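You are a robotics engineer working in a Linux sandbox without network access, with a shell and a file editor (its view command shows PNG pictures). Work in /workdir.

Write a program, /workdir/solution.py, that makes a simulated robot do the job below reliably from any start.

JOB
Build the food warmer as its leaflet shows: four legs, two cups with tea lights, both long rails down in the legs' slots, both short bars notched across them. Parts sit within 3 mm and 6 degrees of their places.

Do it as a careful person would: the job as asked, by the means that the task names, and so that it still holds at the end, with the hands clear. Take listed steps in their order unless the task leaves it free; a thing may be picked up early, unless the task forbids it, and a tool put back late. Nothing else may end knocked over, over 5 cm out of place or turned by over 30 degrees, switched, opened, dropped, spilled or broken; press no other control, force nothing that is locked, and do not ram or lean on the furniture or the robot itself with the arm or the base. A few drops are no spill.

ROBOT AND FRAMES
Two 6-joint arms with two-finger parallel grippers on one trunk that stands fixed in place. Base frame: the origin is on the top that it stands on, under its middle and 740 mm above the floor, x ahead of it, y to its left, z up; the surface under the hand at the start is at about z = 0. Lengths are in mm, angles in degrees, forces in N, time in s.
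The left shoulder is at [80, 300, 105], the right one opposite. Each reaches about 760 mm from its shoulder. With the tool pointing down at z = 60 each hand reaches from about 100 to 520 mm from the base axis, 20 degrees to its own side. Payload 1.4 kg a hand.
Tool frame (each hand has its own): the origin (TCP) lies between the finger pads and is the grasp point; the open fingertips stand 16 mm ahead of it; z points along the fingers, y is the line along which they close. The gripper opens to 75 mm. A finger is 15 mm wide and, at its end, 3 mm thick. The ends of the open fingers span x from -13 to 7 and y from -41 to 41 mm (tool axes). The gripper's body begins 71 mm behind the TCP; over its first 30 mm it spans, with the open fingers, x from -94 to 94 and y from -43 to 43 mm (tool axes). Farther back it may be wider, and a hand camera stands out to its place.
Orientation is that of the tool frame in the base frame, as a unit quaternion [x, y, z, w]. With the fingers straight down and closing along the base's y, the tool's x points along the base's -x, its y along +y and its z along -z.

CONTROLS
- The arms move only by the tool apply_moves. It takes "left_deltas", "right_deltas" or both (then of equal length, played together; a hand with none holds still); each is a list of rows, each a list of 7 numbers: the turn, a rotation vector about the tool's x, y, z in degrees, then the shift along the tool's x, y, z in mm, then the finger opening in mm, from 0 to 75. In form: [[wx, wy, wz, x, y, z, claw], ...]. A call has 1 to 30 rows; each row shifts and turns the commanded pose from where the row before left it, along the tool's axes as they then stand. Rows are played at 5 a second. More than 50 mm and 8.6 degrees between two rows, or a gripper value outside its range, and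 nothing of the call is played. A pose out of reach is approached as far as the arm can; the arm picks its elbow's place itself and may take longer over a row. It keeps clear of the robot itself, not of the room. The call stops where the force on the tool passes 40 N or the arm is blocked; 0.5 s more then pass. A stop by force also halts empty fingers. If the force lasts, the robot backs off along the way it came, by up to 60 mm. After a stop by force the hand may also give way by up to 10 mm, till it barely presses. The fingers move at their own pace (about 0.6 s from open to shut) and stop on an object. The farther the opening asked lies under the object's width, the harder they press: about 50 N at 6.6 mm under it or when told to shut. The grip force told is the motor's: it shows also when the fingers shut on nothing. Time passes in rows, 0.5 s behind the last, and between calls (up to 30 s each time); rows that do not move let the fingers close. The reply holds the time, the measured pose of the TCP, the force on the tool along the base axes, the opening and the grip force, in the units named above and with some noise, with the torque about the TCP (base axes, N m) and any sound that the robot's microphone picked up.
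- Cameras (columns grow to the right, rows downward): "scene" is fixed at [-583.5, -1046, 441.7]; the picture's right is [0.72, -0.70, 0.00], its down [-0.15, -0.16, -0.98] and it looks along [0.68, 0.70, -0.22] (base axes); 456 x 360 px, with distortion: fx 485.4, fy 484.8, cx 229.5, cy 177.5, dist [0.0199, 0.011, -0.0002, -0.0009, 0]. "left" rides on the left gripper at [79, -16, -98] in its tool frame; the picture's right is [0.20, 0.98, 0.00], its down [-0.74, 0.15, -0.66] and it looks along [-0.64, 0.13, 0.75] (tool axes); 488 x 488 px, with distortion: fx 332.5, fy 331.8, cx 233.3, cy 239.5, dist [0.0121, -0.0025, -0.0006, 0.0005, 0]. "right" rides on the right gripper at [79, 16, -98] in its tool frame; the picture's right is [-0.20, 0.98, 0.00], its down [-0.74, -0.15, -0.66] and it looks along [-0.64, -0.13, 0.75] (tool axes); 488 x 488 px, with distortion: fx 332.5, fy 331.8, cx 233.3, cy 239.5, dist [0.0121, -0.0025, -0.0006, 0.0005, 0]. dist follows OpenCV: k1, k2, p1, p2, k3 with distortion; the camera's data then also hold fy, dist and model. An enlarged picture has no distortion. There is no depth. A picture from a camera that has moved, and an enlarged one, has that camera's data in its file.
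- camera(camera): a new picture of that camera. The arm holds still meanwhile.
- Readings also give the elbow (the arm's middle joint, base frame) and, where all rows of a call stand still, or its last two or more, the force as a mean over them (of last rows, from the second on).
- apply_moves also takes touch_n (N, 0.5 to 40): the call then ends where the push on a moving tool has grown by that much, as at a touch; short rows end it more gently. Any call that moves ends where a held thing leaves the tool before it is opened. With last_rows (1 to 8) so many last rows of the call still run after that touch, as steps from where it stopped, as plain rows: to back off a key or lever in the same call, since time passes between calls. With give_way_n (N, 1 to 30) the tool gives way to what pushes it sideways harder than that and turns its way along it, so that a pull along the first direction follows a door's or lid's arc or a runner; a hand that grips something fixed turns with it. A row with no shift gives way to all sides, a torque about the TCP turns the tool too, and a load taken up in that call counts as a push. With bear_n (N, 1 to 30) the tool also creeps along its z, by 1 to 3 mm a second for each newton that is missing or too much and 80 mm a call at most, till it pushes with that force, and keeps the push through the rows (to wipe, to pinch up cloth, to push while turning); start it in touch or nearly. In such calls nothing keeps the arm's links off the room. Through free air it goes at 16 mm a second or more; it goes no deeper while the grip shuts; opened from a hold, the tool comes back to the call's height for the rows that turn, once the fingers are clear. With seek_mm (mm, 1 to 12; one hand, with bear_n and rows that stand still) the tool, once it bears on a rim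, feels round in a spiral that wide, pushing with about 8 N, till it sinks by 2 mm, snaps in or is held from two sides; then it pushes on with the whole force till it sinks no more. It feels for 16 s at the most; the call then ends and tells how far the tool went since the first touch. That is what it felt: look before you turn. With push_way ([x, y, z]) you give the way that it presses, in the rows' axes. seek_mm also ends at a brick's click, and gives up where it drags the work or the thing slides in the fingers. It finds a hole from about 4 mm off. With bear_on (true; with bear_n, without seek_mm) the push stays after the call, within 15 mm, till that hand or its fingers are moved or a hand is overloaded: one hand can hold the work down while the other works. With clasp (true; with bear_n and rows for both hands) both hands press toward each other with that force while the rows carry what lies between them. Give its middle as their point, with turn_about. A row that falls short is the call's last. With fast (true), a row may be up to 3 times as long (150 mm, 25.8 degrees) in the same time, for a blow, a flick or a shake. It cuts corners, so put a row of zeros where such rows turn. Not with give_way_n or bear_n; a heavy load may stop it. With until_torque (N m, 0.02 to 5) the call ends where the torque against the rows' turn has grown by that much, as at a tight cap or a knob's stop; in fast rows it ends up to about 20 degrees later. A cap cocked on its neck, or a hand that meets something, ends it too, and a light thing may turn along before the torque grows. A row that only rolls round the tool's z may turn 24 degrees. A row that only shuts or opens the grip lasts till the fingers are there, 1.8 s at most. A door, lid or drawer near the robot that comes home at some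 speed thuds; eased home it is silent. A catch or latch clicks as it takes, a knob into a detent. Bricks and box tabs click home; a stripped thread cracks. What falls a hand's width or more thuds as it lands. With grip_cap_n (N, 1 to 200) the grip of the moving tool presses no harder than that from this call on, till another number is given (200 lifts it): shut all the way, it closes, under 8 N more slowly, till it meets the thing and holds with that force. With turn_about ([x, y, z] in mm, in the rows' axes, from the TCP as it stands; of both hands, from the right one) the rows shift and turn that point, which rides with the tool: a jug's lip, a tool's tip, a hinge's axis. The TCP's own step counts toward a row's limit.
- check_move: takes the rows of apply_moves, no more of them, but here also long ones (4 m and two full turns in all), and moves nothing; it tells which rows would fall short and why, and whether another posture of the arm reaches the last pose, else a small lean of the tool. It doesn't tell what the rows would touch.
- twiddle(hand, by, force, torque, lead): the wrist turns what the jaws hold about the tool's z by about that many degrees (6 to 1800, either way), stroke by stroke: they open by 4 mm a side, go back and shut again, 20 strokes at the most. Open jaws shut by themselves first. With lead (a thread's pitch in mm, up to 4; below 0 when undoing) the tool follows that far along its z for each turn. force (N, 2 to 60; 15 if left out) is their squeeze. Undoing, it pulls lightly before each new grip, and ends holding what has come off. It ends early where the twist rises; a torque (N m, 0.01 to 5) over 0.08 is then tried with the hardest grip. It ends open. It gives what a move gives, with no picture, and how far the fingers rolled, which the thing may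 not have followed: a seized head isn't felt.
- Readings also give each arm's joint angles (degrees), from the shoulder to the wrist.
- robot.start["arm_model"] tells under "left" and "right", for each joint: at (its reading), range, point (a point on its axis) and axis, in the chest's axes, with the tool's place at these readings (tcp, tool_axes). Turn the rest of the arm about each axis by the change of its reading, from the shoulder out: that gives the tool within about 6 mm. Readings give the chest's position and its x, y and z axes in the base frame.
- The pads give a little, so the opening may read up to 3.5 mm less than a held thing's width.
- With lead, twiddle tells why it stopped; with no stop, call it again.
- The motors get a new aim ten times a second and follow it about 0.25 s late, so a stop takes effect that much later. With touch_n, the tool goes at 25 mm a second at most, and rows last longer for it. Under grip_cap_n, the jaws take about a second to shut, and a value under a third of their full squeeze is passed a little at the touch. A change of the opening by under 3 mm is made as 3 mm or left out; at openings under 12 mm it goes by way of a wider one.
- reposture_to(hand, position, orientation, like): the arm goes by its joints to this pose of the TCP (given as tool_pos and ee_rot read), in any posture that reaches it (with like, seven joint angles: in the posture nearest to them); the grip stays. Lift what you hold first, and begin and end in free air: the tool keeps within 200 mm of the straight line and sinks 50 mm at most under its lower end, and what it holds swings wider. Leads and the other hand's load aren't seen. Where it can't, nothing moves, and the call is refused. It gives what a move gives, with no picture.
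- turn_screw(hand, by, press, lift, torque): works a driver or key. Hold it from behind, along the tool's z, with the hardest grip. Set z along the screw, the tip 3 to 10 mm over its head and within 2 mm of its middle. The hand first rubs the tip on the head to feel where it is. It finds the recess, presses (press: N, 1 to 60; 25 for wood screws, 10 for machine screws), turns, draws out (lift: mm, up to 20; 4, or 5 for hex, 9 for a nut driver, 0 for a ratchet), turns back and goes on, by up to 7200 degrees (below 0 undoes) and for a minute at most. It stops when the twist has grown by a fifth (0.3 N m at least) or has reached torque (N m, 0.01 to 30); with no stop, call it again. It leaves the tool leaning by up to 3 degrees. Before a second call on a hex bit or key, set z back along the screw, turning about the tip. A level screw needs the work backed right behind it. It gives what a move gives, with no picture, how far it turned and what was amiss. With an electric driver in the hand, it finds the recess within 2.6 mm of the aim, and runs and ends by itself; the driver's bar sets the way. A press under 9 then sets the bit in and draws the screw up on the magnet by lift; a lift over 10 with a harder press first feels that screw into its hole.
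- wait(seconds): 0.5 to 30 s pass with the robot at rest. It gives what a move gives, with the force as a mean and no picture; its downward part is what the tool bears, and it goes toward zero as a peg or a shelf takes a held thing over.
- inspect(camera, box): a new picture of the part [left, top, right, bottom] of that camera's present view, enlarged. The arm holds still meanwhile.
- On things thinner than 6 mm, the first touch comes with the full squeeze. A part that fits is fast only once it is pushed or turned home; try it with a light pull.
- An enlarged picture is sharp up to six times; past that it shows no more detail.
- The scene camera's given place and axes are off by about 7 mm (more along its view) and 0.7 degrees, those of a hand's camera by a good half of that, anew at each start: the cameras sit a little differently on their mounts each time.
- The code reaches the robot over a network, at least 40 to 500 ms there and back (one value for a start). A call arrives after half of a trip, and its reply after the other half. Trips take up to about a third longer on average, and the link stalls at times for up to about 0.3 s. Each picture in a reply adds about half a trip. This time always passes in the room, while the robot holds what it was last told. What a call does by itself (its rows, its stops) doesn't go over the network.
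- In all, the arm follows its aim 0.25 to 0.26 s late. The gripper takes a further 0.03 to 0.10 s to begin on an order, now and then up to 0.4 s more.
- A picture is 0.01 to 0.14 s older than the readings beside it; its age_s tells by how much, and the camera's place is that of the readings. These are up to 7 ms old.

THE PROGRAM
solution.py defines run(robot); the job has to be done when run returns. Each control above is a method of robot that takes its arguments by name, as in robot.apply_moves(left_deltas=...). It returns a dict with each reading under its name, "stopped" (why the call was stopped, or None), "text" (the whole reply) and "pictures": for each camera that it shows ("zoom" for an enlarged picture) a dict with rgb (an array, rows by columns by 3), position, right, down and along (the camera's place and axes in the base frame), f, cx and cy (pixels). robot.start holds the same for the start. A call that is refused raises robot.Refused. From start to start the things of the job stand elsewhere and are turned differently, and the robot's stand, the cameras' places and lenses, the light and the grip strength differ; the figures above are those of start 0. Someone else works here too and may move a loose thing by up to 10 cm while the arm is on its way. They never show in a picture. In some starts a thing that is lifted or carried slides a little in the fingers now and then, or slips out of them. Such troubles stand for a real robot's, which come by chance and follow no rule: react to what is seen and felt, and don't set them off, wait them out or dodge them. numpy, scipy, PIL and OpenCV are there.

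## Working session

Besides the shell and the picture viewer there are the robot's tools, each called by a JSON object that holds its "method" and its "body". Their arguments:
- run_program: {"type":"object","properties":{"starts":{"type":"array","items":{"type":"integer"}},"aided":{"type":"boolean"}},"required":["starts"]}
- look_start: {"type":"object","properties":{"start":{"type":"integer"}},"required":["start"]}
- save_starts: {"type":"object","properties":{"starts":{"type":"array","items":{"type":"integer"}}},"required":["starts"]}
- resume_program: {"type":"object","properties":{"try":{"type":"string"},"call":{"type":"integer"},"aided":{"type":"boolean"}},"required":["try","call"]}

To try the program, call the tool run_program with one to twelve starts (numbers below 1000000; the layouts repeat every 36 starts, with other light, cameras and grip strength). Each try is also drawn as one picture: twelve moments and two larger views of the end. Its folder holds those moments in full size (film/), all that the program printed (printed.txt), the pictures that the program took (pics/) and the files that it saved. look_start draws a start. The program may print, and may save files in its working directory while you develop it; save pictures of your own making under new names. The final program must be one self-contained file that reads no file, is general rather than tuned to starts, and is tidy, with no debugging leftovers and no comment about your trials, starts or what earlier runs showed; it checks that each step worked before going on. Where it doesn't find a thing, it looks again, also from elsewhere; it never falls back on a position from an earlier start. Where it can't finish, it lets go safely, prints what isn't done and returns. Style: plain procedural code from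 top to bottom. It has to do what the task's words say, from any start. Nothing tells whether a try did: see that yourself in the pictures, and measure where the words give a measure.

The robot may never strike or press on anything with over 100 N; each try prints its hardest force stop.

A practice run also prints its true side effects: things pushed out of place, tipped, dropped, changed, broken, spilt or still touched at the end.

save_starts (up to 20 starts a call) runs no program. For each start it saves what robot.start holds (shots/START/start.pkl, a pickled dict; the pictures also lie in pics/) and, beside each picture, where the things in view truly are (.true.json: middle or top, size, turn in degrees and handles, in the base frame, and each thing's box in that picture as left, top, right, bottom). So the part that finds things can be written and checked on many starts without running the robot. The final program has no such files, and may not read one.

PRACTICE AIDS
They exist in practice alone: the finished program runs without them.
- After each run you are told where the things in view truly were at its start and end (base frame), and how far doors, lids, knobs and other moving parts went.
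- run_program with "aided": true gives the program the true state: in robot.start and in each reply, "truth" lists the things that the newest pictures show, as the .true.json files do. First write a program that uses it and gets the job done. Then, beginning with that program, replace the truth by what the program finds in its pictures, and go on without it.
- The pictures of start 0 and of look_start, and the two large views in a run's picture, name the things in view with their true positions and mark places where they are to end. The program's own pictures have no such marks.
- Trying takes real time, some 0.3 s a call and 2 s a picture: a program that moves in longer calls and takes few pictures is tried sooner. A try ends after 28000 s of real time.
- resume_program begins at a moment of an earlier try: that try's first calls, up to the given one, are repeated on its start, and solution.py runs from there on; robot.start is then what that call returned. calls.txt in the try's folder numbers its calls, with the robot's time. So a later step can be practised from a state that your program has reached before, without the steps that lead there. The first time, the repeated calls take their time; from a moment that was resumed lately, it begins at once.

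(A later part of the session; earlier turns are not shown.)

```bash
cd /workdir && cat src/d_arm.py src/e_room.py src/f_find.py
```

```text
# ---------------------------------------------------------------- readings and calibration

BACKLASH = np.array([0.16, 0.03, 0.03, 0.07, 0.1, 0.1])
DRAG = np.array([0.6, 1.35, 1.05, 1.25, 1.0, 0.9])
ARM_DOUBT = [4, 4, 2, 0.6, 0.6, 0.01] + [1.5] * 6 + [0.7] * 3 + [0.2] * 3


def note(reply):
    """Keeps the readings of a reply."""
    for hand in SIDE:
        pose = shift(*reply[hand + "_tool_pos"])
        pose[:3, :3] = Rotation.from_quat(reply[hand + "_ee_rot"]).as_matrix()
        joints = inverse(hand, pose)
        play_left = state["play"][hand] - joints + state["joints"].get(hand, joints)
        state["joints"][hand], state["play"][hand] = joints, play_left.clip(-BACKLASH, BACKLASH)
        state["opening"][hand] = reply[hand + "_opening"]
    state["reply"] = reply
    dbg.noted(reply)  #DBG
    return reply


def arm_errors(hand, errors=None):
    """How an arm's foot, joints and tool lie off their readings, out of the vector of all that is calibrated."""
    errors = state["errors"] if errors is None else errors
    foot, offsets, tool = np.split(errors[:18] if hand == "left" else errors[18:36], 3)
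    origin = shift(60, 300 * SIDE[hand], 0)
    return origin @ twist(foot) @ inv(origin), offsets, twist(tool)


def true_pose(hand, joints=None, errors=None):
    """Where the tool truly is at these readings, or now."""
    foot, offsets, tool = arm_errors(hand, errors)
    joints = state["joints"][hand] + state["play"][hand] if joints is None else joints
    return foot @ forward(hand, joints + offsets) @ tool


def readings_for(hand, pose):
    """What the joints read when the tool truly is at this pose."""
    foot, offsets, tool = arm_errors(hand)
    return inverse(hand, inv(foot) @ pose @ inv(tool)) - offsets


def base_pose(errors=None):
    x, y, yaw = (state["errors"] if errors is None else errors)[36:]
    return shift(x, y, 0) @ turn(2, yaw)


def begin(robot):
    state.clear()
    state.update(robot=robot, random=np.random.default_rng(0), parts=[], fixtures=[], held={}, last_seen={}, adrift=set(),
                 joints={}, opening={}, mount={}, errors=np.zeros(39), doubts=np.diag(np.square(ARM_DOUBT * 2 + [0] * 3)))
    for name, value in dict(play=np.zeros(6), sag=np.zeros(6), drag=DRAG, claw=75.0).items():
        state[name] = dict.fromkeys(SIDE, value)
    note(robot.start)
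    state["aim"] = dict(state["joints"])
    for hand in SIDE:
        picture = robot.start["pictures"][hand]
        camera = shift(*picture["position"])
        camera[:3, :3] = Rotation.from_matrix(np.c_[picture["right"], picture["down"], picture["along"]]).as_matrix()
        state["mount"][hand] = inv(true_pose(hand)) @ camera


def photo(hand):
    return make_view(state["robot"].camera(camera=hand)["pictures"][hand], hand)


def close_up(view, points, margin=12):
    """An enlarged picture of the part of a view that holds these points."""
    size = view["rgb"].shape[0]
    uv = pixels(view, np.asarray(points, float)).clip(0, size)
    half = np.clip(np.ptp(uv, axis=0).max() / 2 + margin, size / 10, size / 2 - 1)
    middle = ((uv.min(0) + uv.max(0)) / 2).clip(half + 0.5, size - half - 0.5)
    reply = state["robot"].inspect(camera=view["hand"], box=np.r_[middle - half, middle + half].round(1).tolist())
    return make_view(reply["pictures"]["zoom"], view["hand"])


def calibrate_mount(hand, views):
    """Finds where a hand's camera sits from how it sees the fingers against the brightest backgrounds."""
    views = sorted(views, key=lambda view: -np.percentile(view["rgb"][150:300], 35))[:5]
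    tool, mount = views[0]["tool"], state["mount"][hand]
    views = [dict(view, pose=tool @ mount, gripper=[]) for view in views]
    seen, _, share = fit(views, finger_shape(views[0]["opening"]), [tool], doubt((3, 3, 5, 0.3, 0.4, 0.3), mount))
    if share > 0.4:
        state["mount"][hand] = inv(seen) @ tool @ mount


def base_sighting(view, errors):
    return inv(true_pose(view["hand"], view["joints"], errors) @ state["mount"][view["hand"]]) @ base_pose(errors)


def sighting_model(view, errors):
    """Where the base should be in the camera's frame, and how that changes with each calibrated number."""
    expected = base_sighting(view, errors)
    changed = np.array([base_sighting(view, errors + 0.01 * row) for row in np.eye(39)])
    return expected, untwist(inv(expected) @ changed).T / 0.01


def play_doubt(view, pose):
    """What the play in the joints leaves open about a thing at this pose."""
    return doubt((0.6, 0.6, 0.6, 0.2, 0.2, 0.2), inv(pose) @ view["tool"])


def base_doubt(view):
    slopes = sighting_model(view, state["errors"])[1]
    return slopes @ state["doubts"] @ slopes.T + play_doubt(view, base_pose())


def learn_from_base(view, seen, covariance):
    """One step of an iterated Kalman filter for the arm's errors and the base's place."""
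    measured, noise = inv(view["pose"]) @ seen, 4 * covariance + play_doubt(view, seen)
    before = errors = state["errors"]
    for _ in range(3):
        expected, slopes = sighting_model(view, errors)
        gain = state["doubts"] @ slopes.T @ inv(slopes @ state["doubts"] @ slopes.T + noise)
        errors = before + gain @ (untwist(inv(expected) @ measured) + slopes @ (errors - before))
    state.update(errors=errors, doubts=state["doubts"] - gain @ slopes @ state["doubts"])


# ---------------------------------------------------------------- keeping clear

SIZE = dict(base=(112, 80, 13, 0), cup=(0, 0, 20, 23.5), light=(0, 0, 24, 19), leg=(9, 9, 88, 0),
            rail=(112, 3, 24, 0), bar=(80, 3, 24, 0))
BODY_BALLS = 37


def block(pose, half_x, half_y, height, radius=0):
    """An obstacle that stands on a pose: a box, grown sideways by a radius."""
    return inv(pose @ shift(0, 0, height / 2)), np.array([half_x, half_y, height / 2]), radius


def part_block(kind, pose):
    return block(pose, *SIZE[kind])


def distance(points, obstacle):
    frame, half, radius = obstacle
    x, y, z = np.moveaxis(np.maximum(np.abs(at(frame, points)) - half, 0), -1, 0)
    return np.hypot(np.maximum(np.hypot(x, y) - radius, 0), z)


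def hand_balls(hand, opening):
    """Balls (x, y, z, radius) that fill the fingers, the gripper and its camera, in the tool frame."""
    balls = [(x, y, -71, 10) for x in np.linspace(-86, 0, 6) for y in np.linspace(-34, 34, 5)]
    balls += [(-44, 0, z, 32) for z in (-100, -130, -160)] + [(x, -8 * SIDE[hand], -118, 12) for x in (10, 30, 50)]
    balls.append((86, -16 * SIDE[hand], -112, 26))
    for z, back, radius in ((14.5, -13, 1.5), (9, -18, 2), (3, -23, 2.7), (-4, -29, 3.5), (-12, -35, 4.7), (-22, -46, 6.5),
                            (-34, -60, 9), (-50, -94, 11.5)):
        for x in np.linspace(back + radius, 7.5 - radius, 6):
            balls += [(x, s * (opening / 2 + radius), z, radius) for s in (1, -1)]
    return np.array(balls)


def part_balls(kind, pose):
    half_x, half_y, height, radius = SIZE[kind]
    flat = rim(radius - 8, 0, 8)[:, :2] if radius else [(x, 0) for x in np.linspace(half_y - half_x, half_x - half_y, half_x // 4)]
    size = 8 if radius else half_y
    points = [(x, y, z) for x, y in flat for z in np.linspace(size, height - size, height // 10)]
    return np.c_[at(pose, points), np.full(len(points), size)]


def arm_balls(hand, joints):
    """Balls along an arm's links, from the middle of the upper arm to the wrist, for each row of joint angles."""
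    elbow, wrist, root, _ = links(hand, joints)
    points = np.concatenate([at(elbow, [(0, 0, -100), (0, 0, -50), (0, 0, 0)]),
                             at(elbow, [(x, 0, 60) for x in (50, 100, 150, 200, 245)]),
                             at(root, [(-40, 0, 30), (0, 0, 0), (0, 0, 55)])], -2)
    return points, np.full(points.shape[-2], 42)


def clearance(hand, joints, balls, obstacles):
    """For each row of joint readings: how far arm and balls stay from the obstacles, and how low each ball gets."""
    foot, offsets, _ = arm_errors(hand)
    arm, sizes = arm_balls(hand, joints + offsets)
    points = np.concatenate([at(true_pose(hand, joints), balls[:, :3]), at(foot, arm)], 1)
    sizes = np.r_[balls[:, 3], sizes]
    gaps = np.full(len(joints), 100.0)
    middle = points[:, :len(balls)].mean(1)
    reach = (norm(points[0, :len(balls)] - middle[0], axis=1) + balls[:, 3]).max()
    for obstacle in obstacles:
        gaps = np.minimum(gaps, (distance(points[:, len(balls):], obstacle) - sizes[len(balls):]).min(1))
        near = distance(middle, obstacle) < reach + 30
        gaps[near] = np.minimum(gaps[near], (distance(points[near], obstacle) - sizes).min(1))
    return gaps, (points[..., 2] - sizes)[:, :len(balls)]


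def raised(hand, joints, heights):
    """The joint angles with the tool higher by each of these heights, leaning outward where the wrist needs it."""
    poses = shift(0, 0, np.asarray(heights, float)) @ forward(hand, joints)
    for _ in range(5):
        angles = inverse(hand, poses)
        lean = 0.45 * np.maximum(angles[:, 3] - max(HIGHEST[3] - 3, joints[3]), 0)
        poses[:, :3, :3] = (turn(2, angles[:, 0]) @ turn(1, -lean) @ turn(2, -angles[:, 0]) @ poses)[:, :3, :3]
    return inverse(hand, poses).clip(LOWEST, HIGHEST)


# ---------------------------------------------------------------- finding things

UNSEEN, WOOD, SEAM, DARK, GREY, WHITE, RED, COPPER, BRASS = range(9)
GRID, GRID_SHAPE = np.array([[0, 2, -100], [2, 0, -580], [0, 0, 1.0]]), (385, 700)
HALF_TURN = turn(2, np.array([0, 180]))
FLAT = list(HALF_TURN @ shift(0, 12, 3) @ turn(0, 90))
LYING = [half @ shift(-44, 0, 9) @ turn(1, 90) @ turn(2, roll) for half in HALF_TURN for roll in (0, 90)]

# The ways a thing may rest: its colours, the heights at which they show, the half length and width of that
# patch, how far it may lean, and the poses that look alike from above.
RESTS = dict(
    base=[((DARK, GREY), (13,), 112, 80, 0.1, [np.eye(4)])],
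    cup=[((RED,), (4, 16), 21, 21, 1, [np.eye(4)])],
    light=[((WHITE,), (24,), 17, 17, 1, [np.eye(4)])],
    leg=[((BRASS,), (36, 56, 76), 9, 9, 1, list(shift(0, 0, 7) @ turn(2, np.arange(0, 180, 30)))),
         ((BRASS,), (12,), 44, 9, 3, LYING)],
    rail=[((GREY, WHITE), (27,), 112, 4, 1.5, [shift(0, 0, 4)]), ((GREY, WHITE), (6,), 112, 12, 10, FLAT)],
    bar=[((COPPER,), (14, 26), 80, 4, 1.5, [shift(0, 0, 4)]), ((COPPER,), (6,), 80, 12, 10, FLAT)])


def colour_labels(view):
    """Names the colour of each pixel, judged against the wood of the table."""
    logs = np.log(smooth(view))
    red, blue, light = logs[..., 0] - logs[..., 1], logs[..., 2] - logs[..., 1], logs.mean(2)
    wood = (np.abs(red + blue / 2 - 0.02) < 0.1) & (np.abs(blue + 0.31) < 0.13)
    if wood.sum() < 2000:
        return np.zeros(wood.shape, np.uint8)
    blue = blue - np.median(blue[wood])
    red = red - np.median(red[wood]) + blue / 2
    share = cv2.blur(wood.astype(np.float32), (91, 91))
    light = light - (cv2.blur(light * wood, (91, 91)) + 0.02 * np.median(light[wood])) / (share + 0.02)
    rough = cv2.morphologyEx(cv2.blur(light, (3, 3)), cv2.MORPH_GRADIENT, np.ones((5, 5))) > 0.13
    labels = np.select([(red > 0.3) & (blue > -0.07), (red > 0.14) & (blue <= -0.07), blue < -0.24,
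                        (blue > 0.15) & (light < -0.45), (blue > 0.15) & (light > 0.3), blue > 0.15, rough],
                       [RED, COPPER, BRASS, DARK, WHITE, GREY, SEAM], WOOD).astype(np.uint8)
    v, u = np.indices(labels.shape)
    rays = unit(np.dstack([u - view["centre"][0], v - view["centre"][1], np.full(u.shape, view["focal"])]))
    labels[rays @ view["pose"][2, :3] > -0.5] = UNSEEN
    shoulder, elbow = (60, 300 * SIDE[view["hand"]], 0), links(view["hand"], view["joints"])[0]
    arm = [rim(48, 0, 12) + shoulder, rim(55, 150, 12) + shoulder, at(elbow, rim(45, -100, 12))]
    for corners in [corners for corners, _ in view["gripper"]] + [np.r_[arm[0], arm[1]], np.r_[arm[1], arm[2]]]:
        corners = corners[at(inv(view["pose"]), corners)[:, 2] > 5]
        if len(corners) > 2:
            outline = cv2.convexHull(pixels(view, corners).clip(-9000, 9000).astype(np.int32))
            cv2.fillConvexPoly(labels, outline, UNSEEN)
            cv2.polylines(labels, [outline], True, UNSEEN, 9)
    return labels


def from_above(views, colours, heights):
    """A map of the table: in what share of the views each spot has these colours at these heights."""
    hits, looks = np.zeros(GRID_SHAPE, np.float32), np.zeros(GRID_SHAPE, np.float32)
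    for view, z in itertools.product(views, heights):
        if "labels" not in view:
            view["labels"] = colour_labels(view)
        lens = np.array([[view["focal"], 0, view["centre"][0]], [0, view["focal"], view["centre"][1]], [0, 0, 1]])
        to_picture = lens @ (inv(view["pose"]) @ shift(0, 0, z))[:3, [0, 1, 3]] @ GRID
        labels = cv2.warpPerspective(view["labels"], to_picture, GRID_SHAPE[::-1], flags=cv2.WARP_INVERSE_MAP)
        hits += np.isin(np.arange(9), colours)[labels]
        looks += labels != UNSEEN
    return hits / (looks + 0.1)


def cell(point):
    return (inv(GRID) @ (point[0], point[1], 1))[:2].astype(int)


def patches(evidence, half_length, half_width):
    """The places and turns at which a patch of this size stands out from what lies around it, with their scores."""
    reach = int(np.hypot(half_length, half_width)) // 2 + 8
    x, y = np.indices((2 * reach + 1,) * 2) * 2.0 - 2 * reach
    best, best_yaw = np.full(GRID_SHAPE, -1, np.float32), np.zeros(GRID_SHAPE)
    for yaw in np.arange(0, 180, 360 / half_length) if half_length > half_width else [0]:
        cos, sin = np.cos(np.radians(yaw)), np.sin(np.radians(yaw))
        outside = np.maximum(np.abs(x * cos + y * sin) - half_length, np.abs(y * cos - x * sin) - half_width)
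        inner, ring = outside < 0, (outside > 5) & (outside < 13)
        score = cv2.filter2D(evidence, -1, inner / inner.sum() - 1.3 * ring / ring.sum())
        best_yaw[score > best] = yaw
        best = np.maximum(best, score)
    found = []
    while best[:-15].max() > 0.2 and len(found) < 8:
        row, column = np.unravel_index(best[:-15].argmax(), GRID_SHAPE)
        pose = shift(*(GRID @ (column, row, 1))[:2], 0) @ turn(2, best_yaw[row, column])
        found.append((best[row, column], pose))
        ends = at(pose, [(half_length - half_width, 0, 0), (half_width - half_length, 0, 0)])
        cv2.line(best, cell(ends[0]), cell(ends[1]), -1, 2 * half_width + 8)
    return found


def middle(kind, pose):
    return at(pose, (0, 0, SIZE[kind][2] / 2))


def best_views(views, kind, pose):
    """The views that show a good deal of a thing, the best first."""
    counts = [len(edge_points(view, SHAPES[kind], pose, view["gripper"], 4)[0]) for view in views]
    return [views[i] for i in np.argsort(counts)[::-1] if counts[i] > max(15, max(counts) / 4)]


def find(kind, views, count, known):
    """The poses of up to so many things of a kind that these views show, apart from the known parts."""
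    candidates = [(score - (norm(patch[:2, 3] - base_pose()[:2, 3]) / 900) ** 2, patch, rest) for rest in RESTS[kind]
                  for score, patch in patches(from_above(views, *rest[:2]), *rest[2:4])]
    taken = [part_block(kind, part["pose"]) for part in known if part["kind"] == kind]
    fitted = []
    for score, patch, (_, _, half_length, half_width, lean, poses) in sorted(candidates, key=lambda c: -c[0])[:count + 5]:
        guesses = patch @ np.array(poses)
        yaw = 2.5 if half_length > half_width else 12 if kind == "leg" else 0.1
        covariance = doubt((5, 4, 4, lean, min(lean, 2), yaw), inv(guesses[0]) @ patch)
        fits = [fit([view], SHAPES[kind], guesses, covariance) for view in best_views(views, kind, guesses[0])[:3]]
        fits = sorted((result for result in fits if result[2] > 0), key=lambda result: -result[2])[:2]
        dbg.say("candidate", kind, half_width, score, patch[:2, 3], np.array([f[2] for f in fits]))  #DBG
        if fits and np.mean([share for _, _, share in fits]) > ENOUGH[kind]:
            fitted.append((score + 2 * np.mean([share for _, _, share in fits]), fits[0][0]))
    found = []
    for _, pose in sorted(fitted, key=lambda result: -result[0]):
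        if len(found) < count and all(distance(middle(kind, pose), other) > 12 for other in taken):
            found.append(pose)
            taken.append(part_block(kind, pose))
    return found


def leaflet_blocks(views):
    """Leaflets as obstacles. Each leans back from a long front edge, where the wood ends."""
    paper = [np.roll(from_above(views, (DARK, GREY, WHITE), (z,)), -round(z * 0.35), 0) for z in (0, 60)]
    wood = cv2.dilate(np.roll(from_above(views, (WOOD, SEAM), (0,)), 6, 0), np.ones((13, 1)))
    band = paper[0] * paper[1] * wood
    band[:cell((400, 0))[1]] = 0
    edges = []
    for score, edge_pose in patches(band, 210, 12):
        if score > 0.4 and all(norm(edge_pose[:2, 3] - other[:2, 3]) > 380 for other in edges):
            edges.append(edge_pose @ turn(2, -90))
    return [leaflet_block(edge_pose @ shift(-12, 0, 0)) for edge_pose in edges]


def leaflet_block(edge_pose):
    return block(edge_pose @ turn(1, 35) @ shift(10, 0, 0), 10, 215, 330)
```

```bash
cd /workdir && cat src/g_plan.py src/h_move.py
```

```text
# ---------------------------------------------------------------- planning

# The leaflet's order, with each part's place on the base.
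PLACES = ([("cup", shift(x, 0, 13)) for x in (40, -40)] + [("light", shift(x, 0, 18)) for x in (40, -40)]
          + [("leg", shift(x, y, 13)) for x, y in np.multiply(CORNERS, (90, 56))]
          + [("rail", shift(0, y, 83)) for y in (56, -56)] + [("bar", shift(x, 0, 83) @ turn(2, 90)) for x in (42, -42)])
# How far above its place a part meets the rim that it has to pass.
ENTRY = dict(cup=6.1, light=15, leg=22, rail=14, bar=24)
LET_GO = dict(cup=0, light=3, leg=0, rail=0, bar=0)
WIDTH = dict(cup=47, light=38, leg=18, rail=6, bar=6)
# The points of a part at which another kind of part carries it.
BEARINGS = {("light", "cup"): [(0, 0, 0)], ("rail", "leg"): [(90, 0, 8), (-90, 0, 8)], ("bar", "rail"): [(56, 0, 12), (-56, 0, 12)]}
PAD, SPARE = np.array([-2, 0, 9]), 20
SYMMETRY = {kind: turn(2, np.arange(0, 360, 15)) if SIZE[kind][3] else HALF_TURN for kind in ENTRY}


def grasp(frame, tilt):
    """The tool's pose with its pads at a frame, closing along the frame's y and tilted about it from straight down."""
    return frame @ turn(1, -tilt) @ TOOL_DOWN @ shift(*-PAD)


def tip_grasp(frame, tilt):
    """The same, but with the lowest corner of the fingertips level with the frame."""
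    tool = grasp(np.eye(4), tilt)
    return frame @ shift(0, 0, -at(tool, [(7, 0, 16), (-13, 0, 16), (-35, 0, -12)])[:, 2].min()) @ tool


def grasps_of(kind):
    """The ways to hold a part: the tool's pose in its frame, and what speaks against it."""
    found = []
    if kind in ("cup", "light"):
        for tilt in range(-21, 50, 7):
            found.append((tip_grasp(shift(0, 0, 8 if kind == "cup" else 14), tilt), abs(tilt - 12) / 30))
    if kind == "leg":
        for z, yaw, tilt in itertools.product((56, 68), (0, 90), range(-20, 70, 8)):
            found.append((grasp(shift(0, 0, z) @ turn(2, yaw), tilt), abs(tilt - 14) / 30 + (z > 60)))
    if kind in ("rail", "bar"):
        for x, tilt in itertools.product((-62, -24, -12, 0, 12, 24, 62), range(-35, 60, 7)):
            found.append((tip_grasp(shift(x, 0, 12), tilt), abs(tilt - 12) / 30 + abs(x + 24) / 30 + 2 * (abs(x) > 30)))
    return [np.array(column) for column in zip(*found)]


GRASPS = {kind: grasps_of(kind) for kind in ENTRY}


def obstacles(hand, apart_from=None):
    """All that an arm has to keep clear of."""
    base, other = base_pose(), OTHER[hand]
    resting = angles(other) if other in state["held"] else parked(other)
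    blocks = [block(np.eye(4), 0, 0, 60, 48), block(turn(1, -14), 0, 0, 700, 30), block(shift(740, 0, 0), 50, 900, 900)]
    blocks += [block(shift(60, 300 * side, 0), 0, 0, 150, 42) for side in (1, -1)]
    blocks += [block(shift(*point - (0, 0, 40)), 0, 0, 80, 45) for point in arm_balls(other, resting)[0]]
    blocks += [block(true_pose(other, resting) @ shift(0, 0, -170), 95, 55, 186), part_block("base", base)]
    blocks += [block(base @ shift(x, y, 0), 14, 14, 35) for x, y in np.multiply(CORNERS, (90, 56))]
    blocks += [part_block(part["kind"], pose_of(part)) for part in state["parts"]
               if part is not apart_from and part is not state["held"].get(hand)]
    blocks += [block(shift(*part["pose"][:2, 3], 0) @ turn(2, yaw_of(part["pose"])), 24, 24, 28) for part in loose("leg")
               if tilt_of(part["pose"]) < 20]
    return blocks + state["fixtures"]


def loose(kind):
    return [part for part in state["parts"] if part["kind"] == kind and "place" not in part]


def pose_of(part):
    for hand, held in state["held"].items():
        if part is held:
            return true_pose(hand) @ part["in_hand"]
    return base_pose() @ part["on_base"] if "place" in part else part["pose"]


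def reach_costs(hand, poses, grasps, opening, blocks):
    """What speaks against each grasp of a part, and which of these poses of it suits that grasp best."""
    tools = (poses[:, None] @ grasps).reshape(-1, 4, 4)
    joints = readings_for(hand, tools)
    room = np.minimum(joint_room(joints), joint_room(readings_for(hand, shift(0, 0, 30) @ tools)))
    costs = np.where(room > 1, (5 / room.clip(1)) ** 2 + (joints[:, 4] / 50) ** 2 + (joints[:, 5] / 110) ** 2, np.inf)
    costs += (-35 - joints[:, 2]).clip(0) / 6
    if (room > 1).any():
        gaps, lows = clearance(hand, joints[room > 1], hand_balls(hand, opening), blocks)
        body = lows[:, :BODY_BALLS].min(1)
        gaps = np.minimum(gaps, np.minimum(body - 6, lows.min(1) + 4))
        costs[room > 1] += np.where(gaps > 2, 20 / gaps.clip(1) + (40 - body).clip(0) / 8, np.inf)
    costs = costs.reshape(len(poses), -1)
    return costs.min(0), poses[costs.argmin(0)]


def seat_of(place):
    """A place's pose on the base, moved along with the parts that carry it."""
    kind, seat = PLACES[place]
    spots, moves = [], []
    for part in on_warmer():
        nominal = PLACES[part["place"]][1]
        for spot in at(seat, BEARINGS.get((kind, part["kind"]), np.zeros((0, 3)))):
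            if distance(spot, part_block(part["kind"], nominal)) < 5:
                spots.append(spot)
                moves.append(at(part["on_base"] @ inv(nominal), spot) - spot)
    if not spots:
        return seat
    moves = np.array(moves) @ seat[:3, :3]
    spread = at(inv(seat), spots)[:, 0]
    return seat @ shift(*moves.mean(0)[:2], 0) @ turn(2, np.degrees(spread @ moves[:, 1] / (spread @ spread + 1)))


def place_costs(hand, part, place, grasps):
    kind = part["kind"]
    poses = shift(0, 0, 1.6 * LET_GO[kind]) @ base_pose() @ seat_of(place) @ SYMMETRY[kind]
    return reach_costs(hand, poses, grasps, WIDTH[kind] + 10, obstacles(hand, part))


def choose_job(places):
    """The part, hand, pose of the part and grasp that suit the most awkward of these places best, and that place."""
    kind = PLACES[places[0]][0]
    grasps, drawbacks = GRASPS[kind]
    jobs = {place: [] for place in places}
    in_the_way = [part for part in loose(kind) if distance(middle(kind, part["pose"]), block(base_pose(), 112, 80, 150)) < 5]
    for part, hand in itertools.product(in_the_way or loose(kind), SIDE):
        costs, poses = reach_costs(hand, part["pose"] @ SYMMETRY[kind], grasps, WIDTH[kind] + SPARE, obstacles(hand, part))
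        for place in places:
            total = costs + drawbacks + place_costs(hand, part, place, grasps)[0] + 2 * part.get("failures", 0)
            best = total.argmin()
            if total[best] < np.inf:
                jobs[place].append((total[best], part, hand, poses[best], grasps[best], place))
    best = [min(found, key=lambda job: job[0]) for found in jobs.values() if found]
    dbg.say("jobs", kind, [(job[2], job[5], round(job[0], 1)) for job in best])  #DBG
    return max(best, key=lambda job: job[0])[1:] if best else None


# ---------------------------------------------------------------- moving

JOINT_SETS = np.array(list(itertools.product((0, 1), repeat=6)))[1:]
SCATTER = np.array([0.12, 0.2, 0.28, 0.2, 0.13, 0.15])


def between(hand, start, end, stride):
    """Joint angles from start to end, in rows of at most that length."""
    poses = forward(hand, np.linspace(start, end, 11))
    steps = untwist(inv(poses[:-1]) @ poses[1:])
    count = max(norm(steps[:, :3], axis=1).max() / stride, norm(steps[:, 3:], axis=1).max() / 8) * 10
    return list(np.linspace(start, end, int(count) + 2)[1:])


def play(hand, path, claw=None, rest=0, **options):
    """Leads an arm's aim through a list of joint angles and then rests for some rows."""
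    claw = state["claw"][hand] = state["claw"][hand] if claw is None else float(np.clip(claw, 0, 75))
    aims = [state["aim"][hand]]
    for joints in path:
        aims += between(hand, aims[-1], joints, 40)
    aims += aims[-1:] * rest
    poses = forward(hand, np.array(aims))
    rows = [[*step[3:], *step[:3], claw] for step in untwist(inv(poses[:-1]) @ poses[1:]).tolist()]
    for first in range(0, len(rows), 30):
        state["aim"][hand] = aims[min(first + 30, len(rows))]
        reply = note(state["robot"].apply_moves(**{hand + "_deltas": rows[first:first + 30]}, **options))
        if reply["stopped"] or "out of reach" in reply["text"] or np.abs(state["aim"][hand] - state["joints"][hand]).max() > 8:
            state["aim"][hand], state["sag"][hand] = state["joints"][hand], np.zeros(6)
            state["adrift"].add(hand)
            raise RuntimeError(f"the {hand} arm did not get through: {reply['stopped'] or 'it fell short'}")


def angles(hand):
    """The joint readings, corrected for the play that has been taken up."""
    return state["joints"][hand] + state["play"][hand]


def lead(hand, path, free=True, **options):
    """Takes the joints through these angles. The aim runs ahead of each moving joint by what its friction takes,
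    and in free air that amount is learnt from where the joint comes to rest."""
    start, sag, drag = state["joints"][hand], state["sag"][hand], state["drag"][hand]
    path = np.r_[[angles(hand)], path]
    moving, ways = np.ptp(path, axis=0) > 0.04, np.sign(np.diff(path, axis=0))
    resting = start + sag + np.clip(state["aim"][hand] - start - sag, -0.6 * drag, 0.6 * drag)
    aims = np.r_[[start + sag + 0.8 * ways[0] * drag], path[1:] + sag + ways * (drag + BACKLASH)]
    play(hand, np.where(moving, aims, resting), **options)
    dbg.led(hand, path, moving, ways[-1], free)  #DBG
    if free:
        stuck = np.abs(state["joints"][hand] - start) < 0.3 * np.abs(path[-1] - path[0])
        miss = (state["aim"][hand] - state["joints"][hand] - sag - ways[-1] * (drag - 0.1 * stuck)) * moving
        state["sag"][hand] = np.clip(sag + 0.3 * miss.clip(-1, 1), -2.2, 2.2)
        state["drag"][hand] = np.clip(drag + 0.1 * miss * ways[-1], 0.6 * DRAG, 1.5 * DRAG)


def glide(hand, target, stride=10, **options):
    """Moves the tool straight to a pose."""
    start = true_pose(hand)
    step = untwist(inv(start) @ target)
    path = readings_for(hand, start @ twist(np.linspace(0, 1, int(norm(step[:3]) / stride) + 2)[:, None] * step))
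    lead(hand, path[1:].clip(LOWEST, HIGHEST), **options)


def slopes_of(hand, joints, carried):
    """How a frame that the tool carries moves in its own axes for one degree of each joint."""
    poses = true_pose(hand, joints + np.r_[np.zeros((1, 6)), 0.1 * np.eye(6)]) @ carried
    return untwist(inv(poses[0]) @ poses[1:]).T / 0.1


def settle(hand, goal, weights, tries=16):
    """Brings the joints so near to a goal that the weighted error is under one, and gives that error.
    Each joint that moves adds some scatter, so each step takes the set of joints that promises most."""
    square, sag = weights.T @ weights, state["sag"][hand]
    for _ in range(tries):
        error = weights @ (goal - angles(hand))
        if norm(error) < 1:
            break
        if np.abs(state["sag"][hand] - sag).max() > 1.3:
            state["sag"][hand] = sag
            raise RuntimeError(f"something is in the way of the {hand} hand")
        steps = np.array([np.linalg.solve(square * np.outer(used, used) + 0.02 * np.eye(6), used * (error @ weights))
                          for used in JOINT_SETS])
        costs = norm(error - steps @ weights.T, axis=1) ** 2 + (JOINT_SETS * SCATTER ** 2 + 0.02 * steps ** 2) @ np.diag(square)
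        lead(hand, [angles(hand) + steps[costs.argmin()]])
    dbg.say("settle", _, weights @ (goal - angles(hand)))  #DBG
    return norm(weights @ (goal - angles(hand)))


def load_balls(hand, opening):
    """Balls that fill a hand and what it holds."""
    balls = hand_balls(hand, opening)
    if hand in state["held"]:
        part = state["held"][hand]
        balls = np.r_[balls, part_balls(part["kind"], part["in_hand"])]
    return balls


def travel(hand, goal, claw=None):
    """Takes an arm up, across and down to these joint angles, by the lowest way that is well clear of everything."""
    balls, blocks = load_balls(hand, max(state["opening"][hand], claw or 0)), obstacles(hand)
    ladders = [raised(hand, joints, np.arange(0, 300, 15)) for joints in (angles(hand), goal)]
    heights = [clearance(hand, ladder, balls, [])[1].min(1) for ladder in ladders]
    routes = []
    for fold, level in itertools.product((False, True), range(45, 260, 25)):
        up, down = (ladder[:np.argmax(height >= min(level, height.max())) + 1] for ladder, height in zip(ladders, heights))
        corners = [up[-1]] + [np.r_[end[-1][0], parked(hand)[1:]] for end in (up, down) if fold] + [down[-1]]
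        gaps, lows = clearance(hand, np.concatenate([np.linspace(a, b, 16) for a, b in zip(corners, corners[1:])]), balls, blocks)
        routes.append((min(gaps.min(), lows.min(), 30), up[1:], corners[1:], down[-2::-1]))
        if routes[-1][0] == 30:
            break
    gap, up, across, down = max(routes, key=lambda route: route[0])
    dbg.say("travel", hand, "gap", gap, len(up), len(across), len(down), goal)  #DBG
    if len(up):
        lead(hand, up, free=False)
    lead(hand, across, free=False, claw=claw, rest=1)
    if len(down):
        lead(hand, down)


def parked(hand):
    return mirrored(hand, (60, *FOLDED))


def park(hand):
    if hand in state["adrift"] or np.abs(angles(hand) - parked(hand)).max() > 5:
        travel(hand, parked(hand))
        anchor(hand)


def anchor(hand):
    """Ties the aim of a parked arm to the robot's own, since rows only ever tell changes."""
    pose = forward(hand, parked(hand))
    state["adrift"].discard(hand)
    try:
        note(state["robot"].reposture_to(hand=hand, position=pose[:3, 3].tolist(),
                                         orientation=Rotation.from_matrix(pose[:3, :3]).as_quat().tolist()))
        state["aim"][hand], state["sag"][hand] = parked(hand), np.zeros(6)
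    except state["robot"].Refused:
        play(hand, [parked(hand)])


def viewpoints(hand, target, near, far, count, floor=40):
    """Up to so many different postures from which a hand's camera sees a point from about so far."""
    tilt, lean, roll, reach = state["random"].uniform((-15, -45, -130, near), (60, 45, 130, far), (4000, 4)).T
    swing = np.degrees(np.arctan2(target[1] - 300 * SIDE[hand], target[0] - 60))
    turns = turn(2, swing) @ turn(1, -tilt) @ turn(0, lean) @ turn(2, roll) @ TOOL_DOWN
    sights = at(turns @ state["mount"][hand], reach[:, None, None] * unit(np.array([0, -0.35, 1])))[:, 0]
    joints = readings_for(hand, shift(*(target - sights).T) @ turns)
    slant = np.degrees(np.arccos(-unit(sights - (turns @ state["mount"][hand])[:, :3, 3])[:, 2]))
    costs = (reach - near) / 100 + (slant / 45) ** 2
    good = (joint_room(joints) > 5) & (slant < 60)
    good &= np.cumsum(good) < 400
    if good.any():
        gaps, lows = clearance(hand, joints[good], load_balls(hand, 75), obstacles(hand))
        good[good] = (gaps > 35) & (lows.min(1) > floor)
    joints, costs, chosen = joints[good], costs[good], []
    while len(chosen) < min(count, len(joints)):
        apart = np.min([norm(joints - other, axis=1) for other in chosen] + [np.full(len(joints), 120)], axis=0)
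        chosen.append(joints[np.argmax(apart / 30 - costs)])
    return chosen
```

```bash
cd /workdir && cat src/i_look.py src/j_work.py
```

```text
# ---------------------------------------------------------------- looking

FOLDED, STRETCHED = (-36, 8, 81, -24, -108), (-12, -18, 76, -36, -108)
SWEEP = [(swing, *STRETCHED) for swing in (-25, 5, 35, 65, 95)] + [(swing, *FOLDED) for swing in (125, 90, 55, 20, -15, -48)]
# Poses in which a part may be taken for what it seemed to be.
ALIKE = dict(cup=[np.eye(4), shift(0, 0, 20) @ turn(0, 180)], light=[np.eye(4)], leg=[np.eye(4), turn(2, 90)],
             rail=[np.eye(4)], bar=[np.eye(4)])
# The share of its edges by which a part is known.
ENOUGH = dict(cup=0.42, light=0.3, leg=0.4, rail=0.42, bar=0.42)


def mirrored(hand, joints):
    return np.array(joints, float) * (1 if hand == "left" else np.array([-1, 1, 1, 1, -1, -1]))


def rise(hand):
    """Lifts a hand straight up out of unknown surroundings, and parks it."""
    play(hand, raised(hand, angles(hand), np.arange(20, max(290 - true_pose(hand)[2, 3], 21), 30)))
    play(hand, [parked(hand)])
    anchor(hand)


def sweep(hand, openings):
    """Pictures from high above of all that lies around an arm. The fingers hide other spots as their opening changes."""
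    park(hand)
    views = []
    for posture, claw in zip(SWEEP, itertools.cycle(openings)):
        play(hand, [mirrored(hand, posture)], claw, rest=2)
        views.append(photo(hand))
    play(hand, [parked(hand)], 75)
    return views


def on_warmer():
    return [part for part in state["parts"] if "place" in part]


def warmer_shape(apart_from=None):
    """The shape of the base with all that sits in it."""
    edges, solids = [SHAPES["base"][0]], list(SHAPES["base"][1])
    for part in on_warmer():
        if part is not apart_from:
            own, pose = SHAPES[part["kind"]][0], part["on_base"]
            edges.append(np.c_[at(pose, own[:, :3]), at(pose, own[:, 3:6]), own[:, 6], own[:, 7:] @ pose[:3, :3].T])
            solids += placed(SHAPES[part["kind"]][1], pose)
    return np.concatenate(edges), solids


def solids_near(point, apart_from=None):
    """The solids of base and parts that may hide something at this point."""
    near = [(part["kind"], pose_of(part)) for part in state["parts"] if part is not apart_from] + [("base", base_pose())]
    return [solid for kind, pose in near if distance(point, part_block(kind, pose)) < 130 for solid in placed(SHAPES[kind][1], pose)]


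def see_base(views, others=(), apart_from=None):
    """Where the base lies as judged from the arm's present posture, or None. The calibration learns from it."""
    fits = []
    for widening in (1, 9):
        fits.append(fit(views[::-1], warmer_shape(apart_from), [base_pose()], widening * base_doubt(views[0]), others))
        if fits[0][2] > 0.55:
            break
    seen, covariance, share = max(fits, key=lambda result: result[2])
    if share < 0.35:
        return None
    in_camera = inv(views[0]["pose"]) @ seen
    learn_from_base(views[0], seen, covariance)
    return [locate_view(view) for view in views][0]["pose"] @ in_camera


def find_base(views):
    """Looks for the base anywhere in these views, and tells whether it was found."""
    before = state["errors"][36:].copy(), state["doubts"].copy()
    for _, patch in patches(from_above(views, (DARK, GREY), (13,)), 112, 80)[:4]:
        state["errors"][36:] = *patch[:2, 3], before[0][2] + (yaw_of(patch) - before[0][2] + 90) % 180 - 90
        state["doubts"][36:], state["doubts"][:, 36:] = 0, 0
        state["doubts"][36:, 36:] = np.diag([15, 15, 4]) ** 2
        if any(see_base([view]) is not None for view in best_views(views, "base", base_pose())[:3]):
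            return True
    state["errors"][36:], state["doubts"] = before
    return False


def look_from(hand, postures):
    views = []
    for joints in postures:
        travel(hand, joints)
        views.append(photo(hand))
    return views


def calibrate(hand, views):
    """Learns an arm's errors from the base, seen in the given views and from further postures."""
    for view in best_views(views, "base", base_pose())[:4]:
        see_base([locate_view(view)])
    target = base_pose()[:3, 3]
    for joints in viewpoints(hand, target, 240, 480, 6, floor=150) or viewpoints(hand, target, 480, 700, 4, floor=150):
        views += look_from(hand, [joints])
        see_base(views[-1:])
    park(hand)


def missing(kind):
    return sum(kind == wanted for wanted, _ in PLACES) - sum(part["kind"] == kind for part in state["parts"])


def add_parts(views, kinds):
    """Adds those of the missing parts that these views show."""
    views = [locate_view(view) for view in views]
    for kind in kinds:
        if missing(kind):
            known = [dict(part, pose=pose_of(part)) for part in state["parts"]]
            state["parts"] += [dict(kind=kind, pose=pose) for pose in find(kind, views, missing(kind), known)]
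    dbg.parts()  #DBG


def survey():
    """Calibrates both arms and finds the base, the parts and what else stands around."""
    for hand in SIDE:
        rise(hand)
    views = {hand: sweep(hand, (75, 75, 10)) for hand in SIDE}
    for hand in SIDE:
        calibrate_mount(hand, [view for view in views[hand] if view["opening"] > 70])
        views[hand] = [locate_view(view) for view in views[hand]]
    if not any(find_base(views[hand] or sweep(hand, (10, 75))) for hand in SIDE):
        raise RuntimeError("the base was not found")
    state["fixtures"] = leaflet_blocks(views["left"] + views["right"])
    for hand in SIDE:
        calibrate(hand, views[hand])
    views = [locate_view(view) for hand in SIDE for view in views[hand]]
    add_parts(views, ENTRY)
    edge_y = min(at(part["pose"], [(x * SIZE[part["kind"]][0], 0, 0) for x in (1, -1)])[:, 1].min() for part in state["parts"]) - 65
    state["fixtures"] = leaflet_blocks(views) + [block(shift(500, edge_y - 300, 0), 170, 300, 215),
                                                 block(shift(300, edge_y - 300, 0), 100, 300, 80)]
    dbg.keep(views)  #DBG


def seen_points(view, kind, pose):
    return at(pose, edge_points(view, SHAPES[kind], pose, view["gripper"], 4)[0])


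def look_at(hand, kind, pose):
    """A picture, and an enlarged one of the part at this pose and of what lies just under it."""
    view = photo(hand)
    points = seen_points(view, kind, pose)
    return [view] + ([close_up(view, np.r_[points, points - (0, 0, 10)], 16)] if len(points) else [])


def sight(hand, part, spread):
    """Measures a loose part that should be in sight, within about so many mm of where it was."""
    kind, pose = part["kind"], part["pose"]
    others = solids_near(middle(kind, pose), part)
    view = photo(hand)
    yaw = 0.1 if SIZE[kind][3] else spread * min(30 / SIZE[kind][0], 1)
    centre = shift(*middle(kind, pose) - pose[:3, 3]) @ pose
    frame = inv(pose) @ shift(*centre[:3, 3])
    pose, _, share = fit([view], SHAPES[kind], [pose], doubt((spread, spread, spread / 2, 1.5, 1.5, yaw), frame), others)
    points = seen_points(view, kind, pose)
    if len(points):
        views = [close_up(view, points), view]
        covariance = doubt((1.5, 1.5, 2, 1.5, 1.5, min(yaw, 3)), frame)
        pose, _, share = fit(views, SHAPES[kind], pose @ np.array(ALIKE[kind]), covariance, others)
    dbg.say("sight", share, dbg.off(kind, pose))  #DBG
    if share < ENOUGH[kind]:
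        forget(part)
        raise RuntimeError(f"a {kind} is no longer where it was")
    part["pose"] = pose


def forget(part):
    """Drops a part from the list, and remembers where to look for it."""
    state["last_seen"][part["kind"]] = middle(part["kind"], pose_of(part))
    state["parts"] = [other for other in state["parts"] if other is not part]
    state["held"] = {hand: other for hand, other in state["held"].items() if other is not part}


def see_held(hand, views):
    """Measures how the part lies in the hand."""
    part = state["held"][hand]
    kind, tool = part["kind"], views[0]["tool"]
    others = solids_near(tool[:3, 3], part)
    for slide in (1.5, 8):
        covariance = doubt((slide, 0.5, slide, 0.7, 1.3 * slide, 0.7), inv(part["in_hand"]) @ shift(*PAD))
        pose, _, share = fit(views[::-1], SHAPES[kind], [tool @ part["in_hand"]], covariance, others)
        if share > max(ENOUGH[kind], 0.8 * part.get("share", 0) * (slide < 8)):
            part.update(in_hand=inv(tool) @ pose, share=share)
            return
    raise RuntimeError(f"the {kind} has moved in the hand")


def measure(hand):
    """Measures the held part, and gives the pose of the base under it."""
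    part = state["held"][hand]
    views = look_at(hand, part["kind"], pose_of(part))
    see_held(hand, views)
    base = see_base(views, placed(SHAPES[part["kind"]][1], pose_of(part)))
    if base is None:
        state["last_seen"]["base"] = base_pose()[:3, 3]
        raise RuntimeError("the base is no longer where it was")
    return base


def look_for(kind):
    """Looks for a thing around where it was last seen, and then everywhere."""
    spot = state["last_seen"].pop(kind, base_pose()[:3, 3]) * (1, 1, 0)
    views = []
    for hand, everywhere in itertools.product(sorted(SIDE, key=lambda hand: -SIDE[hand] * spot[1]), (False, True)):
        park(OTHER[hand])
        views += sweep(hand, (10, 75, 75)) if everywhere else look_from(hand, viewpoints(hand, spot, 240, 450, 3, floor=150))
        if kind == "base" and views and find_base(views):
            return
        if kind != "base":
            add_parts(views, [kind])
            if not missing(kind):
                return


# ---------------------------------------------------------------- taking and putting

# The heights over its place at which a part has to be lined up, and how well: along and about x, y and z.
GATES = dict(cup=(6.1,), light=(15,), leg=(22,), rail=(14, 4), bar=(24, 11.6))
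LEEWAY = dict(cup=(0.6, 0.6, 2, 2, 2, 20), light=(0.8, 0.8, 2, 2.5, 2.5, 20), leg=(0.6, 0.6, 2, 1.5, 1.5, 1.7),
              rail=(1.4, 0.7, 2, 2, 0.8, 0.4), bar=(1, 1, 2, 2, 1.2, 0.8))
GRIP = dict(cup=25, light=15, leg=200, rail=200, bar=200)
HOVER = 4.5


def line_up(hand, tool, frame, leeway, tries=16):
    """Settles the tool at a pose, judged by the error of a frame that it carries."""
    goal = readings_for(hand, tool)
    return settle(hand, goal, slopes_of(hand, goal, frame) / np.array(leeway)[:, None], tries)


def take(hand, part, grasp):
    """Picks a part up. If it turns out to lie otherwise than was planned for, it is left for a new plan."""
    kind, planned = part["kind"], part["pose"]
    opening = WIDTH[kind] + SPARE
    tool = planned @ grasp
    over = at(planned, np.concatenate([corners for corners, _ in SHAPES[kind][1]]))[:, 2].max()
    over += 10 - at(tool, hand_balls(hand, opening)[BODY_BALLS:, :3])[:, 2].min()
    stands = [shift(0, 0, max(over - back * -tool[2, 2], 0) + up) @ tool @ shift(0, 0, -back) for up in (0, 30) for back in (70, 45, 20)]
    joints = readings_for(hand, np.array(stands))
    gaps = clearance(hand, joints, hand_balls(hand, 75), obstacles(hand, part))[0]
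    travel(hand, joints[np.argmax(np.minimum(gaps, 12) + 3 * np.minimum(joint_room(joints), 0))].clip(LOWEST, HIGHEST), 75)
    sight(hand, part, 8)
    change = untwist(inv(planned) @ part["pose"])
    if norm(change[:3]) > 30 or norm(change[3:]) > 15:
        return
    glide(hand, shift(0, 0, over) @ part["pose"] @ grasp, claw=opening)
    sight(hand, part, 2)
    leeway = (2, 1.2, 1.5, 1.5, 3, 1.5)
    line_up(hand, shift(0, 0, over) @ part["pose"] @ grasp, shift(*PAD), np.multiply(leeway, 2))
    glide(hand, shift(0, 0, 1) @ part["pose"] @ grasp, 6)
    line_up(hand, part["pose"] @ grasp, shift(*PAD), leeway, 8)
    relax(hand, claw=0, rest=6, grip_cap_n=GRIP[kind])
    dbg.say("gripped", kind, state["opening"][hand], state["reply"][hand + "_gripper_force"])  #DBG
    part.update(in_hand=inv(grasp), share=0)
    state["held"][hand] = part
    if not holds(hand):
        let_go(hand)
        raise RuntimeError(f"the fingers missed a {kind}")
    glide(hand, shift(0, 0, 35) @ true_pose(hand), 4, free=False)


def holds(hand):
    return hand in state["held"] and -4 < state["opening"][hand] - WIDTH[state["held"][hand]["kind"]] < 2.5


def relax(hand, **options):
    """Takes the push out of an arm without moving it."""
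    play(hand, [state["joints"][hand] + state["sag"][hand]], **options)


def let_go(hand):
    """Opens the fingers a little and draws them straight up."""
    part = state["held"][hand]
    part["pose"] = pose_of(part)
    del state["held"][hand]
    relax(hand, rest=1)
    play(hand, [], claw=WIDTH[part["kind"]] + 12, rest=4)
    glide(hand, shift(0, 0, 50 if part["kind"] == "leg" else 30) @ true_pose(hand), 6, free=False)


def height_over(hand, seat):
    """How far the higher end of the held part is above its seat."""
    part = state["held"][hand]
    reach = 0.8 * SIZE[part["kind"]][0]
    return at(inv(seat) @ pose_of(part), [(reach, 0, 0), (-reach, 0, 0)])[:, 2].max()


def stroke_model(hand, seat, gate):
    """The joint angles from which the shoulder alone would swing the held part into a gate, and the weights of their errors."""
    part = state["held"][hand]
    goal = readings_for(hand, seat @ shift(0, 0, gate) @ inv(part["in_hand"]))
    slopes = slopes_of(hand, goal, part["in_hand"])
    shoulder = np.eye(6)[1] / slopes[2, 1]
    weights = slopes - np.outer((slopes @ shoulder) * (1, 1, 0, 1, 1, 1), slopes[2])
    return goal + HOVER * shoulder, weights / np.array(LEEWAY[part["kind"]])[:, None], shoulder


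def pass_gate(hand, base, seat, gate):
    """Lines the held part up over a gate and lowers it. Gives the base's pose as last measured."""
    part = state["held"][hand]
    goal, weights, shoulder = stroke_model(hand, base @ seat, gate)
    glide(hand, true_pose(hand, goal), 6, free=False)
    for _ in range(4):
        settle(hand, goal, weights)
        base = measure(hand)
        goal, weights, shoulder = stroke_model(hand, base @ seat, gate)
        dbg.say("hover", weights @ (angles(hand) - goal))  #DBG
        if norm(weights @ (angles(hand) - goal)) < 1.3:
            break
    for push in (3, 5, 8):
        if height_over(hand, base @ seat) > gate - 2:
            lead(hand, [angles(hand) - (height_over(hand, base @ seat) - gate + push) * shoulder], free=False)
            dbg.say("stroke", untwist(inv(base @ seat) @ pose_of(part)))  #DBG
    height, last = height_over(hand, base @ seat), gate
    while LET_GO[part["kind"]] + 1 < height < last - 1.5:
        depth = max(height - 9, LET_GO[part["kind"]] - 2.5)
        glide(hand, base @ seat @ shift(0, 0, depth) @ inv(part["in_hand"]), 3, free=False)
        height, last = height_over(hand, base @ seat), height
        dbg.say("down", untwist(inv(base @ seat) @ pose_of(part)))  #DBG
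    return measure(hand)


def put(hand, place):
    """Sets the held part into its place and checks that it sits."""
    part = state["held"][hand]
    kind = part["kind"]
    park(OTHER[hand])
    costs, poses = place_costs(hand, part, place, inv(part["in_hand"])[None])
    seat = inv(base_pose()) @ shift(0, 0, -1.6 * LET_GO[kind]) @ poses[0]
    travel(hand, readings_for(hand, base_pose() @ seat @ shift(0, 0, ENTRY[kind] + 25) @ inv(part["in_hand"])).clip(LOWEST, HIGHEST))
    state["doubts"][36:, 36:] += np.diag([0.5, 0.5, 0.2]) ** 2
    base, gate = measure(hand), ENTRY[kind]
    for _ in range(8):
        base = pass_gate(hand, base, seat, gate)
        height = height_over(hand, base @ seat)
        dbg.say("PASSED", kind, gate, "height", height, untwist(inv(base @ seat) @ pose_of(part)))  #DBG
        if height < min(GATES[kind]) - 2.2:
            let_go(hand)
            return check(hand, part, place, base @ seat)
        gate = max(gate for gate in GATES[kind] if gate < height + 2.3)
        glide(hand, shift(0, 0, gate + HOVER - height) @ true_pose(hand), 3, free=False)
    raise RuntimeError(f"a {kind} does not go in")


def check(hand, part, place, pose):
    """Looks at a part that was let go at this pose. If it sits in its place, it counts as part of the warmer."""
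    kind, part["pose"] = part["kind"], pose
    glide(hand, true_pose(hand) @ shift(0, 0, -25), claw=75, rest=2, free=False)
    views = look_at(hand, kind, pose)
    pose, _, share = fit(views[::-1], SHAPES[kind], [pose], doubt((1.5, 1.5, 3, 2, 1.5, 0.1 if SIZE[kind][3] else 1.5)),
                         solids_near(pose[:3, 3], part))
    in_camera = inv(views[0]["pose"]) @ pose
    base = see_base(views, placed(SHAPES[kind][1], pose))
    if share < ENOUGH[kind] or base is None:
        forget(part)
        raise RuntimeError(f"a {kind} is not where it was put")
    part["pose"] = views[0]["pose"] @ in_camera
    nominal = PLACES[place][1]
    on_base = min(inv(base) @ part["pose"] @ SYMMETRY[kind], key=lambda option: norm(untwist(inv(nominal) @ option)[3:]))
    dbg.say("CHECK", kind, share, untwist(inv(nominal) @ on_base))  #DBG
    off = untwist(inv(nominal) @ on_base)
    if norm(off[:2]) > 2.7 or abs(off[2]) + 0.8 * SIZE[kind][0] * abs(np.radians(off[4])) > 2.5 or tilt_of(on_base) > 5:
        raise RuntimeError(f"a {kind} does not sit in its place")
    part.update(place=place, on_base=nominal @ twist(off * (1, 1, 0, 0, 0, not SIZE[kind][3])))


def open_places():
    """The places of the first kind of part that is not complete."""
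    places = [place for place in range(len(PLACES)) if all(part["place"] != place for part in on_warmer())]
    return [place for place in places if PLACES[place][0] == PLACES[places[0]][0]]


def next_step(places):
    kind = PLACES[places[0]][0]
    for hand, part in list(state["held"].items()):
        if not holds(hand):
            forget(part)
    for hand in list(state["adrift"]):
        park(hand)
    if "base" in state["last_seen"]:
        return look_for("base")
    for hand, part in state["held"].items():
        return put(hand, part["meant_for"])
    if missing(kind):
        look_for(kind)
    job = choose_job(places)
    if job is None:
        raise RuntimeError(f"no {kind} is within reach")
    part, hand, part["pose"], grasp, part["meant_for"] = job
    park(OTHER[hand])
    take(hand, part, grasp)


def work():
    troubles = 0
    while open_places() and troubles < 8:
        dbg.checkpoint()  #DBG
        try:
            next_step(open_places())
        except RuntimeError as trouble:
            troubles += 1
            print(trouble)
            dbg.say("TROUBLE", trouble)  #DBG
    for hand in SIDE:
        park(hand)
    print("placed", len(on_warmer()))


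def run(robot):
    begin(robot)
    survey()
    work()
```

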